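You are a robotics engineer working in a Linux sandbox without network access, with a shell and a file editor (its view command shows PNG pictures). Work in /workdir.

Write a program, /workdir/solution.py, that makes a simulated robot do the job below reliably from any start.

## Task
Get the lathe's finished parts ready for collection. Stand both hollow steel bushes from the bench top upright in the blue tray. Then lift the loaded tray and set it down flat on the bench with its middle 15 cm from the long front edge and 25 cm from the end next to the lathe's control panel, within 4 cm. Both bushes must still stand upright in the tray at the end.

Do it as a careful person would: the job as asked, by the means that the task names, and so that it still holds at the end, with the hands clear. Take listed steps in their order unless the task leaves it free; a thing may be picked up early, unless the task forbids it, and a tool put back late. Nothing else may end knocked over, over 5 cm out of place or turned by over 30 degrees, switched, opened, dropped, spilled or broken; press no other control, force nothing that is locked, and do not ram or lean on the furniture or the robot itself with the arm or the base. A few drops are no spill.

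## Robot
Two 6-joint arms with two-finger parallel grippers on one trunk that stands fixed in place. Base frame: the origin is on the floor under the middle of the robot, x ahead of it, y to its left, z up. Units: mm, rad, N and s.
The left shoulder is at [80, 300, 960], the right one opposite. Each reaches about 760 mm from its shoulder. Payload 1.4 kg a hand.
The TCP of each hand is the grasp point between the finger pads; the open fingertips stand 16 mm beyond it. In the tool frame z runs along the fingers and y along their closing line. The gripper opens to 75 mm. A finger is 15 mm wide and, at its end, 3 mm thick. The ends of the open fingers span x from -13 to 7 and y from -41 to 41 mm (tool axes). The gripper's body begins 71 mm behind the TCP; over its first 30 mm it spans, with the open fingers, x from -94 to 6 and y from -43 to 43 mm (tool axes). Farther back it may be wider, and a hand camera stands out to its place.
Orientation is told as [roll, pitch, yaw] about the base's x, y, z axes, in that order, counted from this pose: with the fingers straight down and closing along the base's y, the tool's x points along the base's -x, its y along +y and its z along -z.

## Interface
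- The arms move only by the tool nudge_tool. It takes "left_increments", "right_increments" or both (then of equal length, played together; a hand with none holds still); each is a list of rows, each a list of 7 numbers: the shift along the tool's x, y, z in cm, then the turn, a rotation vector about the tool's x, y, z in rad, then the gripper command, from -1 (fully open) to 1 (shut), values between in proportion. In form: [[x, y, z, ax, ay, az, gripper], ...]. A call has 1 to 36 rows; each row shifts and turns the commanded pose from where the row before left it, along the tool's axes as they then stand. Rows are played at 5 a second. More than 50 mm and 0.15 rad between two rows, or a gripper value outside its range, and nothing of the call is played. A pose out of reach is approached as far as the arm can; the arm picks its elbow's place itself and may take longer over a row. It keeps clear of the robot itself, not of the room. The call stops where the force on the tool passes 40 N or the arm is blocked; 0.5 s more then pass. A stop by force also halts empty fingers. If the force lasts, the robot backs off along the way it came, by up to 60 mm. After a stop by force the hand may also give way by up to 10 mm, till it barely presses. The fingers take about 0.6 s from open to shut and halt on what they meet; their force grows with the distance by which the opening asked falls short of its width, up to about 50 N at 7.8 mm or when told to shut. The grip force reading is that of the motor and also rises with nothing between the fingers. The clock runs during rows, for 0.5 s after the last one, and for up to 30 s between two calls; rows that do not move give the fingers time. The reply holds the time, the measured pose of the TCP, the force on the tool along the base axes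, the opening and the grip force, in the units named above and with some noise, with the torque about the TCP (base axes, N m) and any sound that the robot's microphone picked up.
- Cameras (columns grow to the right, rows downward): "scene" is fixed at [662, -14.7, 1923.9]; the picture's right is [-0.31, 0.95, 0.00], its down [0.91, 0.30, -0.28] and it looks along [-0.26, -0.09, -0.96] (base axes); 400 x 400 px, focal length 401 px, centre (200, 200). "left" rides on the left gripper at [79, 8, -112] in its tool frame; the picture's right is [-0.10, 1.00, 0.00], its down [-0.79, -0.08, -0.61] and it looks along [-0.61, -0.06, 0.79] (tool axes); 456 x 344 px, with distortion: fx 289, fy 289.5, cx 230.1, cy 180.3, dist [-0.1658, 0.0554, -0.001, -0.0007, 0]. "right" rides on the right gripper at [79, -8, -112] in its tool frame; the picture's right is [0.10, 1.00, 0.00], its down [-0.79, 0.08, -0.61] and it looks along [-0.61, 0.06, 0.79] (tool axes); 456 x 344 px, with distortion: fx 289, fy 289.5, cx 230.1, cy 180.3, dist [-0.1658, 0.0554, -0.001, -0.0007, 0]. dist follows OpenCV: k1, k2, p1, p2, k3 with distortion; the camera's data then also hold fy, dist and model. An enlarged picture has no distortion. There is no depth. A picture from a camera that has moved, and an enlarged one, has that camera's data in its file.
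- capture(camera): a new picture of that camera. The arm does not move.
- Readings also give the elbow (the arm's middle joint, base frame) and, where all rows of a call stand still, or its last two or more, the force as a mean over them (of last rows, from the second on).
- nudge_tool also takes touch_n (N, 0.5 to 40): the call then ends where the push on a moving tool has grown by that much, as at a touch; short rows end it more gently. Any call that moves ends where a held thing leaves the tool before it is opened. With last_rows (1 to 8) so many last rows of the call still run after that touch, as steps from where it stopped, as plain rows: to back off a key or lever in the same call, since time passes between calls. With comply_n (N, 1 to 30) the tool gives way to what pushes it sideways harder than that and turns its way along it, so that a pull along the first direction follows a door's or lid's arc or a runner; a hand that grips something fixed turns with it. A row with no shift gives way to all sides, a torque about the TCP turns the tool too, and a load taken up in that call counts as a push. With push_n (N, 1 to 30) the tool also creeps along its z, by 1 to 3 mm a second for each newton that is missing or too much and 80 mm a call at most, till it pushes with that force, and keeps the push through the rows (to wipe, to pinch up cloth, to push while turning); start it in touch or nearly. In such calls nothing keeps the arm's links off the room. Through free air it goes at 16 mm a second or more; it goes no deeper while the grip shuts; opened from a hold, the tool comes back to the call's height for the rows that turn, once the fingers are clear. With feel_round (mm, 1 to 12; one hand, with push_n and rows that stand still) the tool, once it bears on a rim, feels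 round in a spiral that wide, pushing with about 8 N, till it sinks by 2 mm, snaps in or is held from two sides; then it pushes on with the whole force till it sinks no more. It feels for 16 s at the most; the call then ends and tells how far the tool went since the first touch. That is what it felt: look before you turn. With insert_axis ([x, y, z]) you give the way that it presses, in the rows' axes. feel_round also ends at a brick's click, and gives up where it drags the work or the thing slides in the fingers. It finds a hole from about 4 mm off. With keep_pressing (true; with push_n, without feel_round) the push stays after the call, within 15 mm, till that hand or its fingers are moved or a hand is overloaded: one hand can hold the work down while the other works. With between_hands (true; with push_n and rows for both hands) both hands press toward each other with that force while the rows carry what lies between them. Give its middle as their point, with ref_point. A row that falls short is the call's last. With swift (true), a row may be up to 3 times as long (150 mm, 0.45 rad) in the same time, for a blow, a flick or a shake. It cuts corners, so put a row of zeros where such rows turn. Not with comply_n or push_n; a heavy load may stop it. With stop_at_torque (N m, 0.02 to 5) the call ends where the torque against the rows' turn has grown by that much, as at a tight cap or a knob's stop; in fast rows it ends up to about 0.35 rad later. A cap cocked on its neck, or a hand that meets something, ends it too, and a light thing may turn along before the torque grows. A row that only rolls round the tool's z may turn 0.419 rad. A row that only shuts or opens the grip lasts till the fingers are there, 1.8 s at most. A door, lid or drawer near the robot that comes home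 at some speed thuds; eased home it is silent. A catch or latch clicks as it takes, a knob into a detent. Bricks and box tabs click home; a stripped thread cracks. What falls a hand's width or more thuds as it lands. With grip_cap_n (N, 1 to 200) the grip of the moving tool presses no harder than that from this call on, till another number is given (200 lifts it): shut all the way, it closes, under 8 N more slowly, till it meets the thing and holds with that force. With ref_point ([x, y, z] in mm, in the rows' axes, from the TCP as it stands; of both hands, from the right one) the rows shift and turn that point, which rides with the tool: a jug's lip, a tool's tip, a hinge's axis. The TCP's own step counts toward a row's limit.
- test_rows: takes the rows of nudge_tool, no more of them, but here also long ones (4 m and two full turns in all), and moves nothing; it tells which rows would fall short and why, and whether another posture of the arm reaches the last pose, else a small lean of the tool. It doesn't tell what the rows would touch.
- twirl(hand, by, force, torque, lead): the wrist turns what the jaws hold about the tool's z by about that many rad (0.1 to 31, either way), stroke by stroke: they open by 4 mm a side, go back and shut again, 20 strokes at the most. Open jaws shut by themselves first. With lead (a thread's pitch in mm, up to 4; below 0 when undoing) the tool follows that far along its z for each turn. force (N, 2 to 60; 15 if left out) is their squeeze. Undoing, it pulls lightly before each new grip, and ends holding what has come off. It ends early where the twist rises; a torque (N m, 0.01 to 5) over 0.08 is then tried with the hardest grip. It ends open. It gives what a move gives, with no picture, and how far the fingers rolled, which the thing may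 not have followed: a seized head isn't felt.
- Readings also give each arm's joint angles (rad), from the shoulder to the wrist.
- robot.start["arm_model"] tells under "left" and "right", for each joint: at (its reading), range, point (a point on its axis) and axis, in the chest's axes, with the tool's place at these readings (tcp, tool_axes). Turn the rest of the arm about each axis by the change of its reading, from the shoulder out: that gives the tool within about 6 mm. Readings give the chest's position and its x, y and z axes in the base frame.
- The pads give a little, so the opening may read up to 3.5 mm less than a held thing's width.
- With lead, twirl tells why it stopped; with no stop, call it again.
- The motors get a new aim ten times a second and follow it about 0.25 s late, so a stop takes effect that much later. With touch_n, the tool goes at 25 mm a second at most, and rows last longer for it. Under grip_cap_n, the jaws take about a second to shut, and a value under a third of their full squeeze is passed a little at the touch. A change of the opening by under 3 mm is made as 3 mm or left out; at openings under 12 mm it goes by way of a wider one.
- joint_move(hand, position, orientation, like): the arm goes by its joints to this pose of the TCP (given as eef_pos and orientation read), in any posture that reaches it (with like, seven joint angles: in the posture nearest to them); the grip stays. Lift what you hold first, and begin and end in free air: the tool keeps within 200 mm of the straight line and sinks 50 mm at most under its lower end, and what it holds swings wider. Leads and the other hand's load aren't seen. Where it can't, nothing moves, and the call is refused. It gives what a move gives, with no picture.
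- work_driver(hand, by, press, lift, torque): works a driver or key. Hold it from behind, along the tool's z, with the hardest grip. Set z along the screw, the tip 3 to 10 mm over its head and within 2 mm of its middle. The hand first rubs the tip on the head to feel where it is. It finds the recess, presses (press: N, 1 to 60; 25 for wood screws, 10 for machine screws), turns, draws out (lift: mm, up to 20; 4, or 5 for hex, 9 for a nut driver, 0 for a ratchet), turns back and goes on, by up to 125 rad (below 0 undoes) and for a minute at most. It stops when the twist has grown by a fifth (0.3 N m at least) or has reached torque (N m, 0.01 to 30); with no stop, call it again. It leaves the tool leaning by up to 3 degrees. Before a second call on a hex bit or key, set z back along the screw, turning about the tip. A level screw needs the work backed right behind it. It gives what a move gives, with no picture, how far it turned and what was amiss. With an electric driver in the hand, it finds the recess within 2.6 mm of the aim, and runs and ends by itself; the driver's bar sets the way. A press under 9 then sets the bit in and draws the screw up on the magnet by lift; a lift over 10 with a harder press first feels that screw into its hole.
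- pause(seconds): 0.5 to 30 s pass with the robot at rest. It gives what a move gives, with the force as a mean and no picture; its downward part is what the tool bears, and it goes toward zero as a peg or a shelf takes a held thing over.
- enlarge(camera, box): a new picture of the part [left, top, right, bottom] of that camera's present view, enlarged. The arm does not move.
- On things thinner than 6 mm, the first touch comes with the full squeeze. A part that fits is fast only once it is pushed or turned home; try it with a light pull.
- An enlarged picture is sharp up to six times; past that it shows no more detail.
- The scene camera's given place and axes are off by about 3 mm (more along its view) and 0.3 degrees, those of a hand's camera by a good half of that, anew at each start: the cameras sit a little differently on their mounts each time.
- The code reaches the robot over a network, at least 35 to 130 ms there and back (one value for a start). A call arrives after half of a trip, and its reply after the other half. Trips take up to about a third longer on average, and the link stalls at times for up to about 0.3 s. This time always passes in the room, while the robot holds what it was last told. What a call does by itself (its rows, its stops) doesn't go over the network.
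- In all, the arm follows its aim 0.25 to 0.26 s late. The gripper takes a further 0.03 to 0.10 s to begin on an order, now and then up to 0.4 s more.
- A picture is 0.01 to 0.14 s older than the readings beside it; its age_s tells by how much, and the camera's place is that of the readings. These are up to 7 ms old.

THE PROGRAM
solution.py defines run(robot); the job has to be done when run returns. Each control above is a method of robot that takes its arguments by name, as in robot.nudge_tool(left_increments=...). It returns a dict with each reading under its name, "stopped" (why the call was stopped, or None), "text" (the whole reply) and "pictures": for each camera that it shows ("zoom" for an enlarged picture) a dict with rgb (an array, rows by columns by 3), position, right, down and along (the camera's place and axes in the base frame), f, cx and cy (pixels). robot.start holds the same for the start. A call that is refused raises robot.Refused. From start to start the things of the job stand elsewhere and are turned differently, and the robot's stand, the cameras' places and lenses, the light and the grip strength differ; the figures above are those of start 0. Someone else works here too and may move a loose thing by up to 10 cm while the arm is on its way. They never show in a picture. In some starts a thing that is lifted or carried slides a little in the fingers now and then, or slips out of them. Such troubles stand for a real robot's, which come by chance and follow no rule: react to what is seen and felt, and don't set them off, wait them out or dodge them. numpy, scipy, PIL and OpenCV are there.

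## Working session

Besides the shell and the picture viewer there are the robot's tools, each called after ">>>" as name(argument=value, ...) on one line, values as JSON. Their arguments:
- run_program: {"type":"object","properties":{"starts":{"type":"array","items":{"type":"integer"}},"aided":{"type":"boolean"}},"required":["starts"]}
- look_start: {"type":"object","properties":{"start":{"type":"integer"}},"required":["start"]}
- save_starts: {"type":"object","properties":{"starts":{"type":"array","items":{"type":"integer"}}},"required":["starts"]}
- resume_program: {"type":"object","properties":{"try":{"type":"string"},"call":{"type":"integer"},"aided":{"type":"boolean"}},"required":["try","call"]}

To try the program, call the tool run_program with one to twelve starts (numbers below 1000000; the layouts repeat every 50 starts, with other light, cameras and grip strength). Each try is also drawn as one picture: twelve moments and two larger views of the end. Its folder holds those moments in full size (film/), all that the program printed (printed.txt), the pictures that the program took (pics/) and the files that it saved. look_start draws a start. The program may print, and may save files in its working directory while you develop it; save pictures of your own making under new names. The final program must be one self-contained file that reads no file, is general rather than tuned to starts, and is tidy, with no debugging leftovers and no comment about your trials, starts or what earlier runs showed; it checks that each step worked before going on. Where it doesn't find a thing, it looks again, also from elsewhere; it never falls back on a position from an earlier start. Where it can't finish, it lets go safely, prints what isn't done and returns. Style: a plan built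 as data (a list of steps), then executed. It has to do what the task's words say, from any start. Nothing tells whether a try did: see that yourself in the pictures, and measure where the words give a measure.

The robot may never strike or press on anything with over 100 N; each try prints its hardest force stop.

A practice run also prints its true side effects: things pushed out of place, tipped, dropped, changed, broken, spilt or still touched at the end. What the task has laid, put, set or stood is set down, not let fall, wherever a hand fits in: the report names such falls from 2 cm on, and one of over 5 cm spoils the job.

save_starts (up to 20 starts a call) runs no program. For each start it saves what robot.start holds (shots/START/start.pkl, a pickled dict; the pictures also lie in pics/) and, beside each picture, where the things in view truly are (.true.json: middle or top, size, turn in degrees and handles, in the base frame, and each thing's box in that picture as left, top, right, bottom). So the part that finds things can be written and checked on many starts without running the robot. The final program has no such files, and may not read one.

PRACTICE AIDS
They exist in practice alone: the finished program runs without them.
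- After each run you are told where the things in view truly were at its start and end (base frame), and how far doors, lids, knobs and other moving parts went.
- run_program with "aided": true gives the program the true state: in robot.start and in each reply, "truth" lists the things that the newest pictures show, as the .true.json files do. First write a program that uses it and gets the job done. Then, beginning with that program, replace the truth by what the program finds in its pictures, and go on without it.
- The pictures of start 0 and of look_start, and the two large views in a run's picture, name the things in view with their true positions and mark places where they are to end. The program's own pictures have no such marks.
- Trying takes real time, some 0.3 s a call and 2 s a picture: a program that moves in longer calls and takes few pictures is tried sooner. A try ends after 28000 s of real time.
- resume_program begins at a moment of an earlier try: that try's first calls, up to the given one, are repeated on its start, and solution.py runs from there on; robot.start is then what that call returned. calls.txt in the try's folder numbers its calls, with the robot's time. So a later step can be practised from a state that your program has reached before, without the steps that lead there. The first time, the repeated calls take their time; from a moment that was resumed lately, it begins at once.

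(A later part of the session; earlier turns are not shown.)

```bash
cd /workdir && cat src/b_bush.py src/c_scene.py exp/dbg.py build.sh o.sh
```

```text
# ---------------------------------------------------------------- seeing bushes

BENCH_Z = 880.0
BUSH_RADIUS, BUSH_HEIGHT, BORE_RADIUS, FLANGE_RADIUS, FLANGE_HEIGHT = 16.0, 40.0, 10.0, 19.5, 7.0


def edge_field(view, blur):
    """Strength and direction of a picture's edges, as (strength, cos 2a, sin 2a) * strength."""
    image = cv2.GaussianBlur(np.sqrt(view["rgb"].astype(np.float32) + 4), (0, 0), blur)
    gx, gy = (cv2.Sobel(image, cv2.CV_32F, *order) for order in ((1, 0), (0, 1)))
    xx, yy, xy = (gx * gx).sum(2), (gy * gy).sum(2), (gx * gy).sum(2)
    size = np.sqrt(xx + yy) + 1e-6
    strength = size / (size + max(4 * np.median(size), np.percentile(size, 90))) * ~view.get("hidden", np.False_)
    return np.dstack([strength, strength * (xx - yy) / size ** 2, strength * 2 * xy / size ** 2])


def bush_edges(toward):
    """Points and tangents of the edges that an upright bush shows in the direction toward."""
    front = np.arctan2(toward[1], toward[0])
    slope = np.hypot(*toward[:2]) / max(abs(toward[2]), 1e-3)
    points, tangents = [], []
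    for radius, z, count, half in ((BUSH_RADIUS - 0.9, BUSH_HEIGHT, 36, np.pi), (BORE_RADIUS, BUSH_HEIGHT, 30, np.pi),
                                   (FLANGE_RADIUS - 0.8, FLANGE_HEIGHT, 22, 1.9), (FLANGE_RADIUS, 0.5, 10, 1.5)):
        for a in front + half * (2 * (np.arange(count) + 0.5) / count - 1):
            points.append(radius * heading(a) + z * UP)
            tangents.append(heading(a + np.pi / 2))
    for z in np.linspace(FLANGE_HEIGHT + 3, BUSH_HEIGHT - 3, int(min(9, 9 * slope))):
        for a in (front - 1.48, front + 1.48):
            points.append(BUSH_RADIUS * heading(a) + z * UP)
            tangents.append(UP)
    return np.array(points), np.array(tangents)


def edge_match(view, field, points, tangents):
    """Mean agreement of model edges (last two axes of points) with a picture's edges."""
    pixels = project(view, points)
    along = project(view, points + tangents) - pixels
    along /= np.linalg.norm(along, axis=-1, keepdims=True) + 1e-9
    f = np.nan_to_num(sample(field, pixels))
    return np.mean(f[..., 1] * (along[..., 1] ** 2 - along[..., 0] ** 2) - 2 * f[..., 2] * along[..., 0] * along[..., 1], -1)


def grid(*axes):
    return np.stack(np.meshgrid(*axes, indexing="ij"), -1).reshape(-1, len(axes))


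def climb(score, start, steps, rounds=4):
    """Local maximum of a function that scores many parameter rows at once."""
    best, steps = np.array(start, float), np.array(steps, float)
    moves = grid(*[(0, -1, 1) if step else (0,) for step in steps])
    for _ in range(rounds):
        for _ in range(12):
            values = score(best + moves * steps)
            pick = int(np.argmax(values))
            if pick == 0:
                break
            best += moves[pick] * steps
        steps /= 2
    return best, float(values[pick])


def tipped(points, tilts):
    """Points turned by each of the small rotation vectors in tilts."""
    return points @ Rotation.from_rotvec(tilts).as_matrix().transpose(0, 2, 1)


def fit_bush(view, foot, span, depth=0.0, tilt=0.0):
    """Foot, tilt and match of the bush within span of the given foot.

    With depth, its distance from the camera may differ that much; else it keeps to the foot's height.
    With tilt, its axis may lean by about that many rad.
    """
    toward = view["position"] - foot - UP * BUSH_HEIGHT / 2
    distance = np.linalg.norm(toward)
    toward /= distance
    scale = view["f"] / distance
    points, tangents = bush_edges(toward)
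    across = np.cross(UP, toward)
    across /= np.linalg.norm(across)
    axes = np.array([across, np.cross(toward, across), toward] if depth else np.eye(3))
    middle = UP * BUSH_HEIGHT * 0.75

    def score(field, rows):
        tilts = rows[:, 3:] @ np.array([across, np.cross(UP, across)])
        placed = tipped(points - middle, tilts) + middle + foot + (rows[:, :3] @ axes)[:, None]
        return edge_match(view, field, placed, tangents) - 0.02 * (rows[:, 3:] ** 2).sum(1) / max(tilt, 1e-3) ** 2

    coarse, fine = (edge_field(view, max(blur * scale, 0.7)) for blur in (0.7, 0.3))
    shifts = np.arange(-span, span + 0.1, 1.5)
    rows = grid(shifts, shifts, np.arange(-depth, depth + 0.1, distance / 20), [0], [0])
    values = np.concatenate([score(coarse, part) for part in np.array_split(rows, len(rows) // 4000 + 1)])
    steps = np.array([1, 1, distance / 40 if depth else 0, tilt / 2, tilt / 2])
    fits = []
    for _ in range(3):
        row = rows[np.argmax(values)]
        values[np.abs(rows[:, :2] - row[:2]).max(1) < 2] = -1
        row, _ = climb(lambda r: score(coarse, r), row, steps, 2)
        fits.append(climb(lambda r: score(fine, r), row, steps / 2, 3))
    row, match = max(fits, key=lambda fit: fit[1])
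    lean = row[3:] @ np.array([across, np.cross(UP, across)])
    return foot + row[:3] @ axes + middle - turn(lean) @ middle, lean, match


# ---------------------------------------------------------------- seeing the tray and the bench

TRAY_HALF, TRAY_HEIGHT, TRAY_FLOOR, TRAY_WALL = np.array([125.0, 85.0]), 28.0, 4.0, 3.0
LABEL_HALF, BENCH_DEPTH = 50.0, 720.0
MAP_STEP, MAP_ORIGIN, MAP_SHAPE = 2.5, np.array([150.0, -750.0]), (420, 680)


def map_points(z):
    cells = np.moveaxis(np.indices(MAP_SHAPE), 0, -1)
    return np.dstack([MAP_ORIGIN + cells * MAP_STEP, np.full(MAP_SHAPE, z)])


def map_values(layer, points):
    return sample(layer, ((points[..., :2] - MAP_ORIGIN) / MAP_STEP)[..., ::-1])


def plan_view(view, image, z):
    """An image laid out on the level plane at height z, rows along x; NaN where nothing is seen."""
    points = map_points(z)
    pixels = project(view, points)
    pixels[(points - view["position"]) @ view["along"] < 50] = -9
    return sample(image, pixels)


def blueness(rgb):
    image = cv2.GaussianBlur(rgb.astype(np.float32), (0, 0), 0.7)
    return (image[..., 2] - image[..., :2].mean(-1)) / (image.mean(-1) + 20)


def spot_tray(view):
    """Rough middle, heading and match of the tray-sized blue patch on the bench."""
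    blue = plan_view(view, blueness(view["rgb"]), BENCH_Z + TRAY_HEIGHT / 2)[::2, ::2]
    near = np.hypot(*np.moveaxis(map_points(0)[::2, ::2, :2] - [500, 0], -1, 0)) < 450
    blue = np.nan_to_num(np.clip((blue - np.nanmedian(blue[near]) - 0.15) / 0.2, 0, 1))
    offsets = grid(*[np.arange(-36, 37) * 2 * MAP_STEP] * 2)
    best = (-1.0, None, None)
    for yaw in np.arange(0, np.pi, np.pi / 36):
        beyond = (np.abs(offsets @ turn(UP * yaw)[:2, :2]) - TRAY_HALF).max(1).reshape(73, 73)
        inside, around = beyond < -3, (beyond > 8) & (beyond < 28)
        match = cv2.filter2D(blue, -1, inside / inside.sum() - around / around.sum(), borderType=cv2.BORDER_CONSTANT)
        cell = np.unravel_index(np.argmax(match * near), match.shape)
        if match[cell] > best[0]:
            best = (match[cell], np.append(MAP_ORIGIN + np.array(cell) * 2 * MAP_STEP, BENCH_Z), yaw)
    return best[1], best[2], best[0]


def tray_outline(eye):
    """Points and tangents, in the tray's own frame, of its outline as seen from eye."""
    points, tangents = [], []
    for k in range(4):
        out, along = heading(k * np.pi / 2), heading((k + 1) * np.pi / 2)
        half, length = TRAY_HALF[k % 2], TRAY_HALF[1 - k % 2]
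        outside = eye @ out > half
        for s in np.arange(14 - length, length - 13, 4.0):
            if not (outside and k % 2 and abs(s) < LABEL_HALF):
                points.append(out * half + along * s + UP * (1.0 if outside else TRAY_HEIGHT))
                tangents.append(along)
    return np.array(points), np.array(tangents)


def fit_tray(view, middle, axes, spread, pivot=None):
    """Middle, axes and seen share of the tray near a guess.

    spread tells how far the guess may be off: level shift, height, turn and tilt (mm, rad) about the pivot.
    """
    blue = np.clip(blueness(view["rgb"]), -0.1, 0.6)
    if "hidden" in view:
        blue[view["hidden"]] = np.nan
    sigma = np.array(spread, float)[[0, 0, 1, 3, 3, 2]]
    scale = view["f"] / np.linalg.norm(view["position"] - middle)
    pivot = middle if pivot is None else pivot

    def posed(x):
        twist = turn(x[3:] * sigma[3:])
        return pivot + twist @ (middle - pivot) + x[:3] * sigma[:3], twist @ axes

    x, share = np.zeros(6), 0.0
    for reach in (45, 25, 12, 6, 4):
        p, R = posed(x)
        points, tangents = tray_outline((view["position"] - p) @ R)
        pixels = project(view, p + points @ R.T)
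        normals = (project(view, p + (points + tangents) @ R.T) - pixels) @ [[0, 1], [-1, 0]]
        normals /= np.linalg.norm(normals, axis=1, keepdims=True) + 1e-9
        offsets = np.linspace(-reach * scale - 4, reach * scale + 4, 161)
        profiles = sample(blue, pixels[:, None] + offsets[:, None] * normals[:, None])
        blur = max(1.0, reach * scale / 12) / (offsets[1] - offsets[0])
        falls = -ndimage.gaussian_filter1d(profiles, blur, axis=1, order=1, truncate=2.5) * blur * 2.5
        picks = np.argmax(np.nan_to_num(falls) * (1 - 0.5 * (offsets / offsets[-1]) ** 2), 1)
        good = np.nan_to_num(falls[np.arange(len(picks)), picks]) > 0.1
        if good.sum() < 15:
            return middle, axes, 0.0
        targets = pixels + offsets[picks, None] * normals

        def misses(x):
            p, R = posed(x)
            return ((project(view, p + points[good] @ R.T) - targets[good]) * normals[good]).sum(1) / scale

        def cost(x):
            miss = misses(x) / max(reach / 6, 0.8)
            return np.append(0.4 * np.sign(miss) * np.sqrt(np.log1p(miss ** 2)), x)

        x = least_squares(cost, x, max_nfev=25).x
        share = (np.abs(misses(x)) < 2.5).sum() / len(points)
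    return (*posed(x), share)


def spot_bushes(view, count):
    """Feet of the places in a wide picture that look most like an upright bush."""
    field = edge_field(view, 0.6)
    feet = map_points(BENCH_Z + 2)
    match = np.zeros(MAP_SHAPE, np.float32)
    for i, j in grid(np.arange(40, 320, 40), np.arange(80, 520, 40)):
        tile = feet[i:i + 40, j:j + 40].reshape(-1, 1, 3)
        points, tangents = bush_edges(view["position"] - tile.mean((0, 1)))
        match[i:i + 40, j:j + 40] = edge_match(view, field, tile + points[::2], tangents[::2]).reshape(40, 40)
    peaks = np.argwhere((match == ndimage.maximum_filter(match, 21)) & (match > 0.05))
    peaks = peaks[np.argsort(-match[tuple(peaks.T)])[:count]]
    return [(feet[i, j], match[i, j]) for i, j in peaks]


def bench_likeness(view, sure):
    """Plan view of how closely the colour matches that of the bench top round the point sure."""
    logs = np.log(cv2.GaussianBlur(view["rgb"].astype(np.float32), (0, 0), 1.0) + 8)
    tone = np.dstack([(logs[..., 2] - logs[..., 1]) / 0.09, (logs[..., 0] - logs[..., 1]) / 0.09, logs[..., 1] / 0.55])
    if "hidden" in view:
        tone[view["hidden"]] = np.nan
    tone = plan_view(view, tone, BENCH_Z)
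    near = tone[(np.linalg.norm(map_points(0)[..., :2] - sure[:2], axis=-1) < 160) & np.isfinite(tone).all(-1)]
    if len(near) < 200:
        return np.full(MAP_SHAPE, np.nan, np.float32)
    usual = np.median(near, 0)
    for _ in range(5):
        usual = np.average(near, 0, np.exp(-2 * ((near - usual) ** 2).sum(1)) + 1e-9)
    return np.exp(-((tone - usual) ** 2).sum(-1)).astype(np.float32)


def bench_edge(likeness, angles, allowed):
    """Straight border of the bench: its outward heading, a point on it and the length that is seen.

    allowed tells for an array of points whether the border may pass there.
    """
    smooth = cv2.GaussianBlur(likeness, (0, 0), 1.0)
    falls = -np.nan_to_num(np.dstack(np.gradient(smooth)))
    points = map_points(BENCH_Z)
    keep = (np.linalg.norm(falls, axis=-1) > 0.04) & allowed(points)
    points, falls = points[keep], falls[keep]
    best = (0.0, np.zeros(3), 0.0)
    for angle in angles if len(points) else ():
        out = heading(angle)
        beyond = np.nan_to_num(map_values(smooth, points[None] + out * np.array([15, 35, 60])[:, None, None]))
        square = np.clip(falls @ out[:2] / np.linalg.norm(falls, axis=1), 0, 1) ** 8
        weights = falls @ out[:2] * square * (1 - beyond.max(0)) * MAP_STEP
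        offsets = points @ out
        bins = np.round(offsets - offsets.min()).astype(int)
        lengths = np.convolve(np.bincount(bins, weights), np.cos(np.linspace(-1.4, 1.4, 23)))
        if lengths.max() > best[2]:
            on = np.abs(bins + 11 - np.argmax(lengths)) < 9
            best = (angle, np.average(points[on], 0, weights[on] + 1e-9), lengths.max())
    return best


import pickle
np.set_printoptions(precision=1, suppress=True, linewidth=200)
OUT=open('out.txt','w'); LOG=[]; LAST={}
def note(*a): print(*a,file=OUT,flush=True)
def odd(r): return [l for l in r['text'].split('\n') if not l.startswith(('left_','right_','chest','time','left joints','right joints'))]
def TR(name,near=None):
    c=[a for a in LAST.get('truth',[]) if name in a['name'] and 'centre' in a and 'blank' not in a['name'] and ('tray'!=name or 'finished' in a['name'])]
    if near is not None: c.sort(key=lambda a:np.linalg.norm(a['centre']-near))
    return '' if not c else f"T={c[0]['centre']} y{c[0]['yaw']} t{c[0]['tilt']} z{c[0]['foot_top_z']}"
def PEEK(job,name,arm):
    if 'truth' in job.robot.start:
        job.robot.capture(camera=arm.hand); note('  PEEK',arm.pose()[0],TR(name,arm.pose()[0]))
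class Recorder:
    def __init__(s,r): s.r=r; s.start=r.start; s.Refused=r.Refused
    def __getattr__(s,n):
        def f(**k):
            r=getattr(s.r,n)(**k)
            if 'truth' in r and r.get('pictures'): LAST['truth']=r['truth']
            if r.get('pictures'): LOG.append(dict(r))
            if n=='nudge_tool' and odd(r): note('  ODD',odd(r))
            return r
        return f
    def save(s): pass
_look=Arm.look
def look(self,*a):
    v=_look(self,*a); VIEWS.append((self.hand,self.pose(),v,LAST.get('truth'))); pickle.dump(VIEWS[-1],open('view%02d.pkl'%len(VIEWS),'wb')); note('  view',len(VIEWS)); return v
VIEWS=[]; Arm.look=look
SHOTS=[]
def SHOT(job,bush,arm):
    if 'truth' in job.robot.start:
        v=job.scene_view(bush.middle,90); SHOTS.append((v,arm.pose(),bush.foot)); pickle.dump(SHOTS,open('shots.pkl','wb'))
        job.robot.capture(camera=arm.hand) if not TR('bush',bush.foot) else None
        p,R=arm.pose(); note('  SHOT tip',p+16*R[:,2],'F',arm.reading[arm.hand+'_contact_force'],TR('bush',bush.foot))
#!/bin/bash
# ./build.sh [extra files]: development build;  ./build.sh final: the clean program
cd /workdir
if [ "$1" = final ]; then cat src/*.py | grep -v '#DBG' > solution.py; else cat src/*.py exp/dbg.py "$@" > solution.py; fi
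python3 -m py_compile solution.py && python3 -m pyflakes solution.py 2>/dev/null; true
#!/bin/bash
# last run's out.txt for each given start; G = lines to leave out
for s in "$@"; do d=$(ls -d runs/*_start$s | sort -t/ -k2 -n | tail -1); echo "== $d"; grep -Ev "${G:-^  (line|sweep|view|ODD)}" $d/out.txt | sed 's/  */ /g; s/\[ /[/g; s/\. / /g; s/\.\]/]/g; s/\.0,/,/g; s/\.0\]/]/g' | cut -c1-170; done
```

```bash
cd /workdir && ls runs/016_start20 runs/016_start43; G='^  view' ./o.sh 20
```

```text
runs/016_start20:
calls.txt
film
film.png
out.txt
pics
printed.txt
shots.pkl
solution.py
view01.pkl
view02.pkl
view03.pkl
view04.pkl
view05.pkl
view06.pkl
view07.pkl
view08.pkl
view09.pkl
view10.pkl
view11.pkl
view12.pkl
view13.pkl

runs/016_start43:
calls.txt
film
film.png
out.txt
pics
printed.txt
solution.py
view01.pkl
view02.pkl
view03.pkl
view04.pkl
view05.pkl
== runs/016_start20
 line left [306.3 302.4 985 ] miss [1.7 0.2 4.5] [0 -0.8 -0 ] trim [0 0 0] [0 0 0] q3 1.75
 sweep left [174.1 544.7 1020 ] miss [-0.1 -1.9 -2.6] q [-1.1 -0.1 1.8 1.2 1.6 -0 ]
 line right [306.1 -299.7 985 ] miss [2.1 0.1 4.6] [0 -0.8 -0 ] trim [0 0 0] [0 0 0] q3 1.75
 sweep right [174.1 -544.7 1020 ] miss [0.9 1.2 -1.2] q [-1.1 -0.1 1.8 1.2 1.6 -0 ]
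 tray [447.6 -97.8 880 ] 20.0 match 0.97 share 0.88 T=[448, -101, 894] y-162.0 t0 z[880, 908]
 bush [742.5 43 880 ] 0.77 T=[744, 41, 900] y4.0 t0 z[880, 920]
 bush [692.2 -306.4 880 ] 0.78 T=[694, -309, 900] y-109.0 t0 z[880, 920]
 front 180.0 [329.2 39.3 880 ] 548.5562474112817
STEP find the tray's place on the bench
 end [584.3 447 880 ] 371.2833167569038
 goal [479.7 197.4 880 ]
 tray [447.6 -97.9 880 ] 20.0 match 0.98 share 0.88 T=[448, -101, 894] y-162.0 t0 z[880, 908]
 bush [742.5 43 880 ] 0.77 T=[744, 41, 900] y4.0 t0 z[880, 920]
 bush [692.2 -306.4 880 ] 0.79 T=[694, -309, 900] y-109.0 t0 z[880, 920]
STEP stand the first bush in the tray
PLAN right [692.2 -306.4 880 ] cost 10.9 lean 53 | carry 16.8 left [0 83.5 23.1]
 sweep right [633.8 -295.5 973.7] miss [-3.9 0.2 -1 ] q [0.1 0.6 1.3 0.3 1.8 0.1]
 sight bush [-18.7 20.8 -1.2] [-0.7 1 0 ] 0.50 T=[668, -280, 900] y-110.0 t0 z[880, 920]
 learn right [16.9 -20 0.4] [0.7 -1 0 ]
 line right [665.7 -299.3 928.7] miss [1.5 0.9 -5.2] [-0.2 0.3 -0.2] trim [0 0 0] [0 0 0] q3 1.36
 line right [665.7 -299.3 928.7] miss [-1.8 0.4 -4.2] [-0.3 1 -0.2] trim [1.5 0.9 -5.2] [0 0 0] q3 1.35
 line right [665.7 -299.3 928.7] miss [-2.9 -0.5 -3.7] [-0.3 1.4 -0.2] trim [-0.2 1.3 -9.3] [0 0 0] q3 1.36
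 line right [665.7 -299.3 928.7] miss [-5 -1 -1.3] [-0.5 2.5 0 ] trim [-3.1 0.8 -13 ] [0 0 0] q3 1.38
 sight bush [25.5 -0.4 -6.2] [4 3.7 0 ] 0.38 T=[645, -255, 900] y-111.0 t0 z[880, 920]
 learn right [-12.1 -15.7 2.8] [-3.3 -4.7 0.1]
 line right [692.2 -304.3 908 ] miss [3 -2.2 8 ] [0.2 0.4 -0.3] trim [-3.1 0.8 -13 ] [0 0 0] q3 0.85
 line right [692.2 -304.3 908 ] miss [0.6 -1.1 -0.7] [0.2 0.4 -0.3] trim [-0.1 -1.5 -5 ] [0 0 0] q3 0.78
 grip 0 0.0 43.4
TROUBLE the fingers missed the bush
 grip 54.0 54.5 0.0
 line right [686.2 -304.2 985 ] miss [-1.3 -0.9 7 ] [-0.2 -0.6 -0.2] trim [0 0 0] [0 0 0] q3 0.61
 sweep right [174.1 -544.7 1020 ] miss [0.5 -4.4 1.3] q [-1.1 0 1.7 1.3 1.5 0 ]
 tray [447.5 -97.9 880 ] 20.0 match 0.98 share 0.88 T=[448, -101, 894] y-162.0 t0 z[880, 908]
 bush [742.5 43 880 ] 0.77 T=[744, 41, 900] y4.0 t0 z[880, 920]
 bush [644.5 -252.2 880 ] 0.80 T=[646, -255, 900] y-111.0 t0 z[880, 920]
STEP stand the first bush in the tray
PLAN right [644.5 -252.2 880 ] cost 7.4 lean 45 | carry 16.8 left [0 83.5 23.1]
 sweep right [591.6 -256.6 981 ] miss [-3 0.5 2.4] q [0.1 0.6 1.1 0.7 1.5 0.1]
 sight bush [-1.1 -22.8 6.4] [-3.7 -2.8 0 ] 0.50 T=[646, -255, 900] y-111.0 t0 z[880, 920]
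 learn right [-4.9 0.2 -0 ] [0.6 -2.3 -0 ]
 line right [620.5 -254.2 932 ] miss [0.6 -2.5 -7.1] [-0.3 0.6 -0.2] trim [0 0 0] [0 0 0] q3 1.24
 line right [620.5 -254.2 932 ] miss [-1 -0.5 -1.2] [-0.2 0.7 -0.1] trim [0.6 -2.5 -7.1] [0 0 0] q3 1.25
 sight bush [1.6 -1.4 -1.4] [0.6 -2.5 0 ] 0.59 T=[646, -255, 900] y-111.0 t0 z[880, 920]
 learn right [-3.9 2.1 2.4] [0.2 0.3 -0 ]
 line right [644.5 -252.2 908 ] miss [0.4 1 1.7] [-0 0.3 0 ] trim [0.6 -2.5 -7.1] [0 0 0] q3 1.25
 grip 0 31.2 60.1
 line right [644.5 -252.2 952 ] miss [7.2 2.3 16.2] [0.2 -3 -0 ] trim [0.6 -2.5 4.9] [0 0 0] q3 1.10
 line right [644.5 -252.2 952 ] miss [6.9 2.3 -0.1] [0.1 -2.9 -0.1] trim [0.6 -2.5 21 ] [0 0 0] q3 1.03
 PEEK [637.6 -254.5 952.1] T=[639, -256, 945] y-111.0 t3 z[923, 966]
 line right [609.1 -199.5 952 ] miss [3.7 6.1 -1.8] [0.2 -3.1 0.8] trim [1.4 -2.1 21 ] [0 0 0] q3 1.20
 ODD ['stopped in row 4 (right hand): the held thing left the tool; the commanded pose is now the measured one']
 STOP stopped in row 4 (right hand): the held thing left the tool; the commanded pose is now the measured one ['stopped in row 4 (right hand): the held thing left the too
TROUBLE stopped in row 4 (right hand): the held thing left the tool; the commanded pose is now the measured one
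 grip 54.0 54.1 0.1
 line right [575.9 -152.2 985 ] miss [0.4 0.7 3.8] [0.2 -0.3 0.1] trim [0 0 0] [0 0 0] q3 1.20
 sweep right [174.1 -544.7 1020 ] miss [3.7 0 1.2] q [-1.1 -0.1 1.8 1.2 1.6 -0 ]
 tray [447.4 -97.8 880 ] 20.0 match 0.98 share 0.87 T=[448, -101, 894] y-162.0 t0 z[880, 908]
 bush [742.5 43 880 ] 0.77 T=[744, 41, 900] y4.0 t0 z[880, 920]
 bush [639.5 -418 880 ] 0.26 T=[571, -203, 898] y23.0 t96 z[870, 926]
 bush [639.8 -443.4 880 ] 0.22 T=[571, -203, 898] y23.0 t96 z[870, 926]
 bush [639.4 -488.1 880 ] 0.24 T=[571, -203, 898] y23.0 t96 z[870, 926]
 bush [817.2 -366.9 880 ] 0.14 T=[571, -203, 898] y23.0 t96 z[870, 926]
 bush [804.9 -173 880 ] 0.10 T=[744, 41, 900] y4.0 t0 z[880, 920]
STEP stand the first bush in the tray
PLAN left [742.5 43 880 ] cost inf lean 20 | carry 16.8 left [0 83.5 23.1]
 sweep left [696.6 64.1 974 ] miss [-2.7 1 2.3] q [0.4 0.8 1.3 -0.2 1.4 -1.7]
 sight bush [6.7 -7.3 8.7] [0.4 -1.8 0 ] 0.43 T=[744, 41, 900] y4.0 t0 z[880, 920]
 learn left [-6.5 6.1 -7.3] [-1 1.5 0 ]
 line left [710.6 58.8 955 ] miss [4.3 -1.5 -0.3] [0.9 -1 -0.2] trim [0 0 0] [0 0 0] q3 1.23
 line left [710.6 58.8 955 ] miss [-1.9 1 -3.1] [1.2 -0.3 -0.2] trim [4.3 -1.5 -0.3] [0 0 0] q3 1.18
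 line left [710.6 58.8 955 ] miss [-1.9 1.2 -3.6] [1.2 -0.2 -0.2] trim [2.4 -0.5 -3.5] [0 0 0] q3 1.18
 line left [710.6 58.8 955 ] miss [0.6 0.1 5 ] [0.9 -0.8 -0.2] trim [0.6 0.7 -7.1] [0 0 0] q3 1.21
 sight bush [-2.9 4 3.1] [1 -0.8 0 ] 0.41 T=[744, 41, 900] y4.0 t0 z[880, 920]
 learn left [-1.9 4.8 -10.2] [-2.2 1.9 -0 ]
PULL r 729 cost 3.2 beyond 24 lean 68 [-102.9 38.8 -0 ] [37.6 0 165.6] [0.4 1.2 0.8 -0.1 1.8 1.6]
 line left [750.2 36.3 947 ] miss [42.1 23 0.2] [124.9 -38.7 -61.5] trim [0.9 -0.2 -7.1] [0 0 0] q3 0.92
 line left [750.2 36.3 947 ] miss [37.6 39.3 29 ] [124.2 -38.8 -62 ] trim [28 16 -6.9] [0 0 0] q3 0.83
 ODD ['stops so far: 1, the hardest at 40 N', 'stopped in row 3 (left hand): the force on the tool passed its limit at 40 N (the readings are from after the stop); the co
 STOP stopped in row 3 (left hand): the force on the tool passed its limit at 40 N (the readings are from after the stop); the commanded pose is now the measured one ['st
TROUBLE stopped in row 3 (left hand): the force on the tool passed its limit at 40 N (the readings are from after the stop); the commanded pose is now the measured one
 ODD ['stops so far: 1, the hardest at 40 N']
 grip 54.0 53.8 0.1
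TROUBLE a pose is out of reach
 ODD ['stops so far: 1, the hardest at 40 N']
 grip 54.0 53.8 0.1
 ODD ['stops so far: 1, the hardest at 40 N']
 sweep left [174.1 544.7 1020 ] miss [0.9 2.1 8.9] q [-1.1 -0.1 1.7 1.2 1.6 0 ]
 tray [447.4 -97.8 880 ] 20.0 match 0.98 share 0.87 T=[448, -101, 894] y-162.0 t0 z[880, 908]
 bush [747 47.2 880 ] 0.78 T=[749, 45, 900] y-2.0 t0 z[880, 920]
 bush [639.5 -418.1 880 ] 0.27 T=[571, -203, 898] y23.0 t96 z[870, 926]
 bush [639.5 -443.4 880 ] 0.21 T=[571, -203, 898] y23.0 t96 z[870, 926]
 bush [639.6 -487.8 880 ] 0.25 T=[571, -203, 898] y23.0 t96 z[870, 926]
 bush [804.9 -173 880 ] 0.10 T=[749, 45, 900] y-2.0 t0 z[880, 920]
 bush [614.2 144.1 880 ] 0.23 T=[749, 45, 900] y-2.0 t0 z[880, 920]
STEP stand the first bush in the tray
PLAN left [747 47.2 880 ] cost inf lean 20 | carry 16.9 left [0 83.5 23.1]
 ODD ['stops so far: 1, the hardest at 40 N']
 sweep left [700.7 68.1 973.5] miss [-2.8 5.1 2.7] q [0.4 0.8 1.3 -0.2 1.3 -1.7]
 sight bush [3.6 -1.4 11.7] [1.5 -1.4 0 ] 0.42 T=[749, 45, 900] y-2.0 t0 z[880, 920]
 learn left [-2.7 3 -11.2] [-1.9 0.8 0 ]
 ODD ['stops so far: 1, the hardest at 40 N']
 line left [714.8 62.9 954.5] miss [1.4 -4.1 -5.8] [0.6 0.4 -0.3] trim [0 0 0] [0 0 0] q3 1.25
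 ODD ['stops so far: 1, the hardest at 40 N']
 line left [714.8 62.9 954.5] miss [1.2 0.5 3.2] [0.4 -0.2 -0.2] trim [1.4 -4.1 -5.8] [0 0 0] q3 1.24
 ODD ['stops so far: 1, the hardest at 40 N']
 line left [714.8 62.9 954.5] miss [-1.8 0.7 -2.9] [0.7 0.5 -0.2] trim [2.6 -3.7 -2.7] [0 0 0] q3 1.22
 ODD ['stops so far: 1, the hardest at 40 N']
 line left [714.8 62.9 954.5] miss [-1.7 1 -3.3] [0.7 0.5 -0.2] trim [0.7 -3 -5.6] [0 0 0] q3 1.22
 sight bush [-0 -3.9 -3.8] [3.2 1.4 0 ] 0.41 T=[749, 45, 900] y-2.0 t0 z[880, 920]
 learn left [-7.3 10.2 -9.3] [-4.4 -1.5 -0.1]
PULL r 732 cost 5.8 beyond 24 lean 72 [-103.2 38 -0 ] [38.6 2.9 166.7] [0.4 1.2 0.8 -0.1 1.8 1.6]
 ODD ['left hand out of reach, approached as far as the arm can: row 11 (row 11: joint 6 at its end (1 is at the shoulder); short by 2.0 mm and 0.07 rad)', 'stops so far:
 STOP None ['left hand out of reach, approached as far as the arm can: row 11 (row 11: joint 6 at its end (1 is at the shoulder); short by 2.0 mm and 0.07 rad)', 'stops s
TROUBLE a pose was out of reach
 ODD ['stops so far: 1, the hardest at 40 N']
 grip 54.0 54.3 0.0
TROUBLE a pose is out of reach
 ODD ['stops so far: 1, the hardest at 40 N']
 grip 54.0 54.3 0.0
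 ODD ['stops so far: 1, the hardest at 40 N']
 sweep left [174.1 544.7 1020 ] miss [5.7 0.8 3.2] q [-1 -0 1.7 1.3 1.7 0.1]
 tray [447.4 -97.7 880 ] 20.0 match 0.98 share 0.87 T=[448, -101, 894] y-162.0 t0 z[880, 908]
 bush [747 47.2 880 ] 0.77 T=[749, 45, 900] y-2.0 t0 z[880, 920]
 bush [639.5 -428 880 ] 0.27 T=[571, -203, 898] y23.0 t96 z[870, 926]
 bush [640 -444.1 880 ] 0.22 T=[571, -203, 898] y23.0 t96 z[870, 926]
 bush [639.4 -488 880 ] 0.24 T=[571, -203, 898] y23.0 t96 z[870, 926]
 bush [804.9 -173 880 ] 0.10 T=[749, 45, 900] y-2.0 t0 z[880, 920]
 bush [615 144.6 880 ] 0.23 T=[749, 45, 900] y-2.0 t0 z[880, 920]
STEP stand the first bush in the tray
PLAN left [747 47.2 880 ] cost inf lean 20 | carry 18.2 left [0 83.5 22.8]
 ODD ['stops so far: 1, the hardest at 40 N']
 sweep left [700.7 68.1 973.5] miss [-1.3 3 -0.7] q [0.4 0.8 1.3 -0.2 1.3 -1.7]
 sight bush [3.1 -2.3 11.9] [0.2 -0.9 0 ] 0.41 T=[749, 45, 900] y-2.0 t0 z[880, 920]
 learn left [-2.6 1.8 -11.3] [-0.5 0.8 0 ]
 ODD ['stops so far: 1, the hardest at 40 N']
 line left [714.8 62.9 954.5] miss [-0.1 -2.5 -5.7] [0.5 0.3 -0.2] trim [0 0 0] [0 0 0] q3 1.23
 ODD ['stops so far: 1, the hardest at 40 N']
 line left [714.8 62.9 954.5] miss [0.3 -1.4 0.4] [0.4 -0.1 -0.2] trim [-0.1 -2.5 -5.7] [0 0 0] q3 1.23
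 sight bush [0.1 -2.7 0 ] [-2.4 -2.2 0 ] 0.37 T=[749, 45, 900] y-2.0 t0 z[880, 920]
 learn left [0.2 2.3 -9.3] [1 3.7 0 ]
PULL r 732 cost 3.0 beyond 24 lean 68 [-103.2 38 -0 ] [2 0 0] [0.4 1.2 0.9 -0.1 1.3 -1.6]
 ODD ['stops so far: 1, the hardest at 40 N']
 line left [757.2 47.2 947 ] miss [0.9 -0.2 -1.6] [0.1 0.6 -0.1] trim [-0.1 -2.5 -5.7] [0 0 0] q3 0.87
 SHOT tip [768.7 39.1 942.7] F [-10.9, 4.3, 0.7] T=[749, 45, 900] y-2.0 t0 z[880, 920]
 ODD ['stops so far: 1, the hardest at 40 N']
 line left [757.2 47.2 915 ] miss [-1.3 0.7 -10.8] [0.2 1 -0.1] trim [-0.1 -2.5 -5.7] [0 0 0] q3 0.88
 SHOT tip [770.9 38.2 920 ] F [1.1, -0.6, 2.5] T=[749, 45, 900] y-2.0 t0 z[880, 920]
 ODD ['stops so far: 1, the hardest at 40 N']
 line left [722.8 59.9 915 ] miss [-6.8 2.8 -11.1] [0.9 2.9 -0.1] trim [-0.1 -2.5 -5.7] [0 0 0] q3 1.22
 SHOT tip [742.2 48.8 920.8] F [9.2, -3.5, 0.7] T=[723, 54, 900] y-3.0 t0 z[880, 920]
 ODD ['stops so far: 1, the hardest at 40 N']
 line left [688.4 72.6 915 ] miss [-6.2 3.3 -11.2] [0.9 2.9 -0.1] trim [-0.1 -2.5 -5.7] [0 0 0] q3 1.49
 SHOT tip [707.2 60.9 920.9] F [8.4, -1.7, -0.5] T=[703, 62, 900] y-3.0 t0 z[880, 920]
 ODD ['stops so far: 1, the hardest at 40 N']
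 line left [654 85.2 915 ] miss [-1.6 1.4 13 ] [-0.6 -0.5 -0 ] trim [-0.1 -2.5 -5.7] [0 0 0] q3 1.72
 SHOT tip [667.9 75.6 895.8] F [6.3, -2.3, -3.7] T=[699, 63, 900] y-1.0 t0 z[880, 920]
 ODD ['stops so far: 1, the hardest at 40 N']
 line left [654 85.2 985 ] miss [-0 0.6 18.7] [-0.7 -1 -0.1] trim [-0.1 -2.5 -5.7] [0 0 0] q3 1.66
 ODD ['stops so far: 1, the hardest at 40 N']
 line left [654 85.2 985 ] miss [-0.4 0 11.9] [-0.7 -1 -0.2] trim [0 0 0] [0 0 0] q3 1.65
 ODD ['stops so far: 1, the hardest at 40 N']
 sweep left [174.1 544.7 1020 ] miss [3.6 1.4 -1.6] q [-1.1 -0.2 1.8 1.2 1.6 0 ]
 tray [447.4 -97.8 880 ] 20.0 match 0.98 share 0.87 T=[448, -101, 894] y-162.0 t0 z[880, 908]
 bush [697.2 65.5 880 ] 0.83 T=[699, 63, 900] y-1.0 t0 z[880, 920]
 bush [639.8 -418.5 880 ] 0.26 T=[571, -203, 898] y23.0 t96 z[870, 926]
 bush [639.5 -452.8 880 ] 0.21 T=[571, -203, 898] y23.0 t96 z[870, 926]
 bush [639.4 -487.8 880 ] 0.23 T=[571, -203, 898] y23.0 t96 z[870, 926]
 bush [804.9 -173 880 ] 0.10 T=[571, -203, 898] y23.0 t96 z[870, 926]
 bush [614.9 143.8 880 ] 0.23 T=[699, 63, 900] y-1.0 t0 z[880, 920]
STEP stand the first bush in the tray
PLAN left [697.2 65.5 880 ] cost 12.7 lean 55 | carry 16.6 left [0 83.5 23.4]
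 ODD ['stops so far: 1, the hardest at 40 N']
 sweep left [639.6 86.7 971 ] miss [-3.9 1.4 3.1] q [0.4 0.7 1.2 0.2 1.6 0 ]
 sight bush [3.4 1.1 -7.4] [1.8 -2.3 0 ] 0.46 T=[699, 63, 900] y-1.0 t0 z[880, 920]
 learn left [0.1 4.6 -0.2] [-1.5 5.2 -0.1]
 ODD ['stops so far: 1, the hardest at 40 N']
 line left [671.1 75.1 927.5] miss [3.7 -3.2 -1.8] [0.4 -0.7 -0.3] trim [0 0 0] [0 0 0] q3 1.19
 ODD ['stops so far: 1, the hardest at 40 N']
 line left [671.1 75.1 927.5] miss [-2.9 0.6 -3.3] [0.6 0.2 -0.3] trim [3.7 -3.2 -1.8] [0 0 0] q3 1.15
 ODD ['stops so far: 1, the hardest at 40 N']
 line left [671.1 75.1 927.5] miss [-3 0.9 -2.8] [0.7 0.3 -0.3] trim [0.8 -2.7 -5.1] [0 0 0] q3 1.15
 ODD ['stops so far: 1, the hardest at 40 N']
 line left [671.1 75.1 927.5] miss [1.8 0.8 8.9] [0.3 -0.5 -0.2] trim [-2.2 -1.8 -7.9] [0 0 0] q3 1.19
 sight bush [6.7 -4.9 4.3] [-0.7 -1 0 ] 0.54 T=[699, 63, 900] y-1.0 t0 z[880, 920]
 learn left [-7.2 6.7 -3.7] [-1.2 6.3 -0 ]
 ODD ['stops so far: 1, the hardest at 40 N']
 line left [697.2 65.5 908 ] miss [0.9 0.3 -4.6] [0.5 0.8 -0.3] trim [-2.2 -1.8 -7.9] [0 0 0] q3 0.94
 ODD ['stops so far: 1, the hardest at 40 N']
 line left [697.2 65.5 908 ] miss [0.5 0.3 -4.6] [0.5 0.8 -0.3] trim [-1.3 -1.5 -12.5] [0 0 0] q3 0.94
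 ODD ['stops so far: 1, the hardest at 40 N']
 line left [697.2 65.5 908 ] miss [0.5 0.4 -4.4] [0.5 0.9 -0.3] trim [-0.8 -1.2 -17 ] [0 0 0] q3 0.93
 ODD ['stops so far: 1, the hardest at 40 N']
 line left [697.2 65.5 908 ] miss [0.3 0.2 -4.2] [0.5 0.9 -0.3] trim [-0.4 -0.8 -21.4] [0 0 0] q3 0.94
 ODD ['stops so far: 1, the hardest at 40 N']
 grip 0 30.8 59.8
 ODD ['stops so far: 1, the hardest at 40 N']
 line left [697.2 65.5 952 ] miss [6.2 -2.4 20.1] [-0.6 -2.1 -0.1] trim [-0.4 -0.8 -9.4] [0 0 0] q3 0.81
 ODD ['stops so far: 1, the hardest at 40 N']
 line left [697.2 65.5 952 ] miss [6.7 -2.4 5.7] [-0.8 -2.6 -0.1] trim [-0.4 -0.8 10.8] [0 0 0] q3 0.73
 ODD ['stops so far: 1, the hardest at 40 N']
 line left [697.2 65.5 952 ] miss [5.9 -1.9 -3.1] [-0.7 -2.2 -0.1] trim [-0.4 -0.8 16.5] [0 0 0] q3 0.69
 PEEK [691.4 67.4 955.1] T=[691, 66, 942] y-4.0 t3 z[920, 963]
 ODD ['stops so far: 1, the hardest at 40 N']
 line left [648.6 38.8 952 ] miss [4.8 -2.4 8.3] [-1.4 -3.5 -0.9] trim [-0.5 -0.7 16.5] [0 0 0] q3 1.07
 ODD ['stops so far: 1, the hardest at 40 N']
 line left [648.6 38.8 952 ] miss [6.4 -2.9 9.4] [-1.7 -4.1 -0.8] trim [-0.5 -0.7 24.9] [0 0 0] q3 1.06
 ODD ['stops so far: 1, the hardest at 40 N']
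 line left [648.6 38.8 952 ] miss [3.9 -2 -6 ] [-1.3 -3.4 -0.8] trim [-0.5 -0.7 34.3] [0 0 0] q3 1.02
 ODD ['stops so far: 1, the hardest at 40 N']
 line left [648.6 38.8 952 ] miss [3.8 -1.9 -5.1] [-1.3 -3.3 -0.8] trim [-0.5 -0.7 28.3] [0 0 0] q3 1.02
 ODD ['stops so far: 1, the hardest at 40 N']
 line left [600 12.2 952 ] miss [4.3 -3.8 -3.7] [-1.5 -3.4 -0.6] trim [-0.6 -0.6 28.3] [0 0 0] q3 1.28
 ODD ['stops so far: 1, the hardest at 40 N']
 line left [551.4 -14.5 952 ] miss [3.4 -3.8 -5 ] [-1.7 -3.2 -0.7] trim [-0.7 -0.5 28.3] [0 0 0] q3 1.44
 ODD ['stops so far: 1, the hardest at 40 N']
 line left [502.8 -41.2 952 ] miss [2.9 -4.1 -7.5] [-1.9 -3.1 -0.8] trim [-0.7 -0.4 28.3] [0 0 0] q3 1.56
 ODD ['stops so far: 1, the hardest at 40 N']
 line left [502.8 -41.2 952 ] miss [3.1 -4.4 -2.8] [-1.9 -2.9 -0.8] trim [-0.7 -0.4 20.9] [0 0 0] q3 1.58
 tray [447.1 -98.5 880 ] 15.0 match 0.93 share 0.75 T=[448, -101, 894] y-162.0 t0 z[880, 908]
 sight tray [-2.1 3.8 0.7] [1.9 3.6 -0.4] 0.45 T=[448, -101, 894] y-162.0 t0 z[880, 908]
 learn left [-8 4.2 -4.3] [-0.6 2.3 0.4]
 ODD ['stops so far: 1, the hardest at 40 N']
 line left [502.8 -41.2 952 ] miss [6.6 -1.9 -14.2] [-1 -1.5 -0.3] trim [-0.7 -0.4 20.9] [0 0 0] q3 1.48
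 ODD ['stops so far: 1, the hardest at 40 N']
 line left [502.8 -41.2 952 ] miss [1.7 -1.5 2.9] [-1.5 -2.1 -0.4] trim [5.8 -2.3 6.7] [0 0 0] q3 1.48
 ODD ['stops so far: 1, the hardest at 40 N']
 line left [502.8 -41.2 952 ] miss [-0.5 0.2 2.5] [-1.4 -2 -0.3] trim [7.6 -3.8 9.6] [0 0 0] q3 1.47
 ODD ['stops so far: 1, the hardest at 40 N']
 line left [502.8 -41.2 952 ] miss [-0.9 0.5 0.7] [-1.3 -1.9 -0.4] trim [7.1 -3.6 12.1] [0 0 0] q3 1.46
 PEEK [503.7 -41.7 951.3] T=[502, -39, 940] y-41.0 t3 z[919, 961]
 ODD ['stops so far: 1, the hardest at 40 N']
 line left [502.8 -41.2 920 ] miss [-1.9 1.5 -6.6] [-1.1 -1.6 -0.4] trim [7.1 -3.6 12.1] [0 0 0] q3 1.52
 ODD ['stops so far: 1, the hardest at 40 N']
 line left [502.8 -41.2 920 ] miss [0.4 -0.3 2.5] [-1.3 -1.9 -0.4] trim [5.2 -2.1 5.5] [0 0 0] q3 1.55
 ODD ['stops so far: 1, the hardest at 40 N']
 line left [502.8 -41.2 910 ] miss [-3.7 2.9 -4.9] [-0.1 -0.1 -0.4] trim [5.2 -2.1 -0.5] [0 0 0] q3 1.58
 PEEK [506.5 -44.1 914.9] T=[505, -42, 904] y-41.0 t1 z[884, 925]
 wanted [502.8 -41.2 884 ]
 ODD ['stops so far: 1, the hardest at 40 N']
 grip 54.0 54.1 0.0
 ODD ['stops so far: 1, the hardest at 40 N']
 line left [489.6 -20.4 962.2] miss [-5.4 4.9 7.6] [-0.3 -0.6 -0 ] trim [5.2 -2.1 -0.5] [0 0 0] q3 1.59
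 ODD ['stops so far: 1, the hardest at 40 N']
 line left [489.6 -20.4 985 ] miss [1 1.5 10.4] [-0.6 -1 -0 ] trim [0 0 0] [0 0 0] q3 1.56
 ODD ['stops so far: 1, the hardest at 40 N']
 sweep left [174.1 544.7 1020 ] miss [2.1 1.3 -1.2] q [-1.1 -0.1 1.8 1.2 1.6 0 ]
 tray [447.4 -97.9 880 ] 20.0 match 0.91 share 0.87 T=[448, -101, 894] y-162.0 t0 z[880, 908]
 bush [503.9 -39.2 884 ] 0.71 T=[505, -42, 904] y-41.0 t0 z[884, 924]
 bush [639.6 -428 880 ] 0.27 T=[571, -203, 898] y23.0 t96 z[870, 926]
 bush [640 -443.2 880 ] 0.22 T=[571, -203, 898] y23.0 t96 z[870, 926]
 bush [639.2 -488 880 ] 0.25 T=[571, -203, 898] y23.0 t96 z[870, 926]
 bush [804.1 -172.6 880 ] 0.10 T=[571, -203, 898] y23.0 t96 z[870, 926]
 bush [810.4 -365.4 880 ] 0.13 T=[571, -203, 898] y23.0 t96 z[870, 926]
STEP stand the second bush in the tray
TROUBLE a bush is not seen
 tray [447.4 -97.9 880 ] 20.0 match 0.91 share 0.88 T=[448, -101, 894] y-162.0 t0 z[880, 908]
 bush [503.9 -39.2 884 ] 0.71 T=[505, -42, 904] y-41.0 t0 z[884, 924]
 bush [639.5 -427.9 880 ] 0.27 T=[571, -203, 898] y23.0 t96 z[870, 926]
 bush [639.4 -452.6 880 ] 0.23 T=[571, -203, 898] y23.0 t96 z[870, 926]
 bush [640 -487.1 880 ] 0.23 T=[571, -203, 898] y23.0 t96 z[870, 926]
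 bush [804.9 -173 880 ] 0.10 T=[571, -203, 898] y23.0 t96 z[870, 926]
 bush [248 -59.5 880 ] 0.16 T=[505, -42, 904] y-41.0 t0 z[884, 924]
STEP stand the second bush in the tray
TROUBLE a bush is not seen
 tray [447.3 -97.9 880 ] 20.0 match 0.91 share 0.87 T=[448, -101, 894] y-162.0 t0 z[880, 908]
 bush [503.9 -39.2 884 ] 0.71 T=[505, -42, 904] y-41.0 t0 z[884, 924]
 bush [639.6 -427.8 880 ] 0.26 T=[571, -203, 898] y23.0 t96 z[870, 926]
 bush [639.8 -452.8 880 ] 0.23 T=[571, -203, 898] y23.0 t96 z[870, 926]
 bush [639.6 -487.9 880 ] 0.24 T=[571, -203, 898] y23.0 t96 z[870, 926]
 bush [614.9 144.9 880 ] 0.23 T=[505, -42, 904] y-41.0 t0 z[884, 924]
 bush [804.9 -173.1 880 ] 0.10 T=[571, -203, 898] y23.0 t96 z[870, 926]
STEP stand the second bush in the tray
TROUBLE a bush is not seen
```

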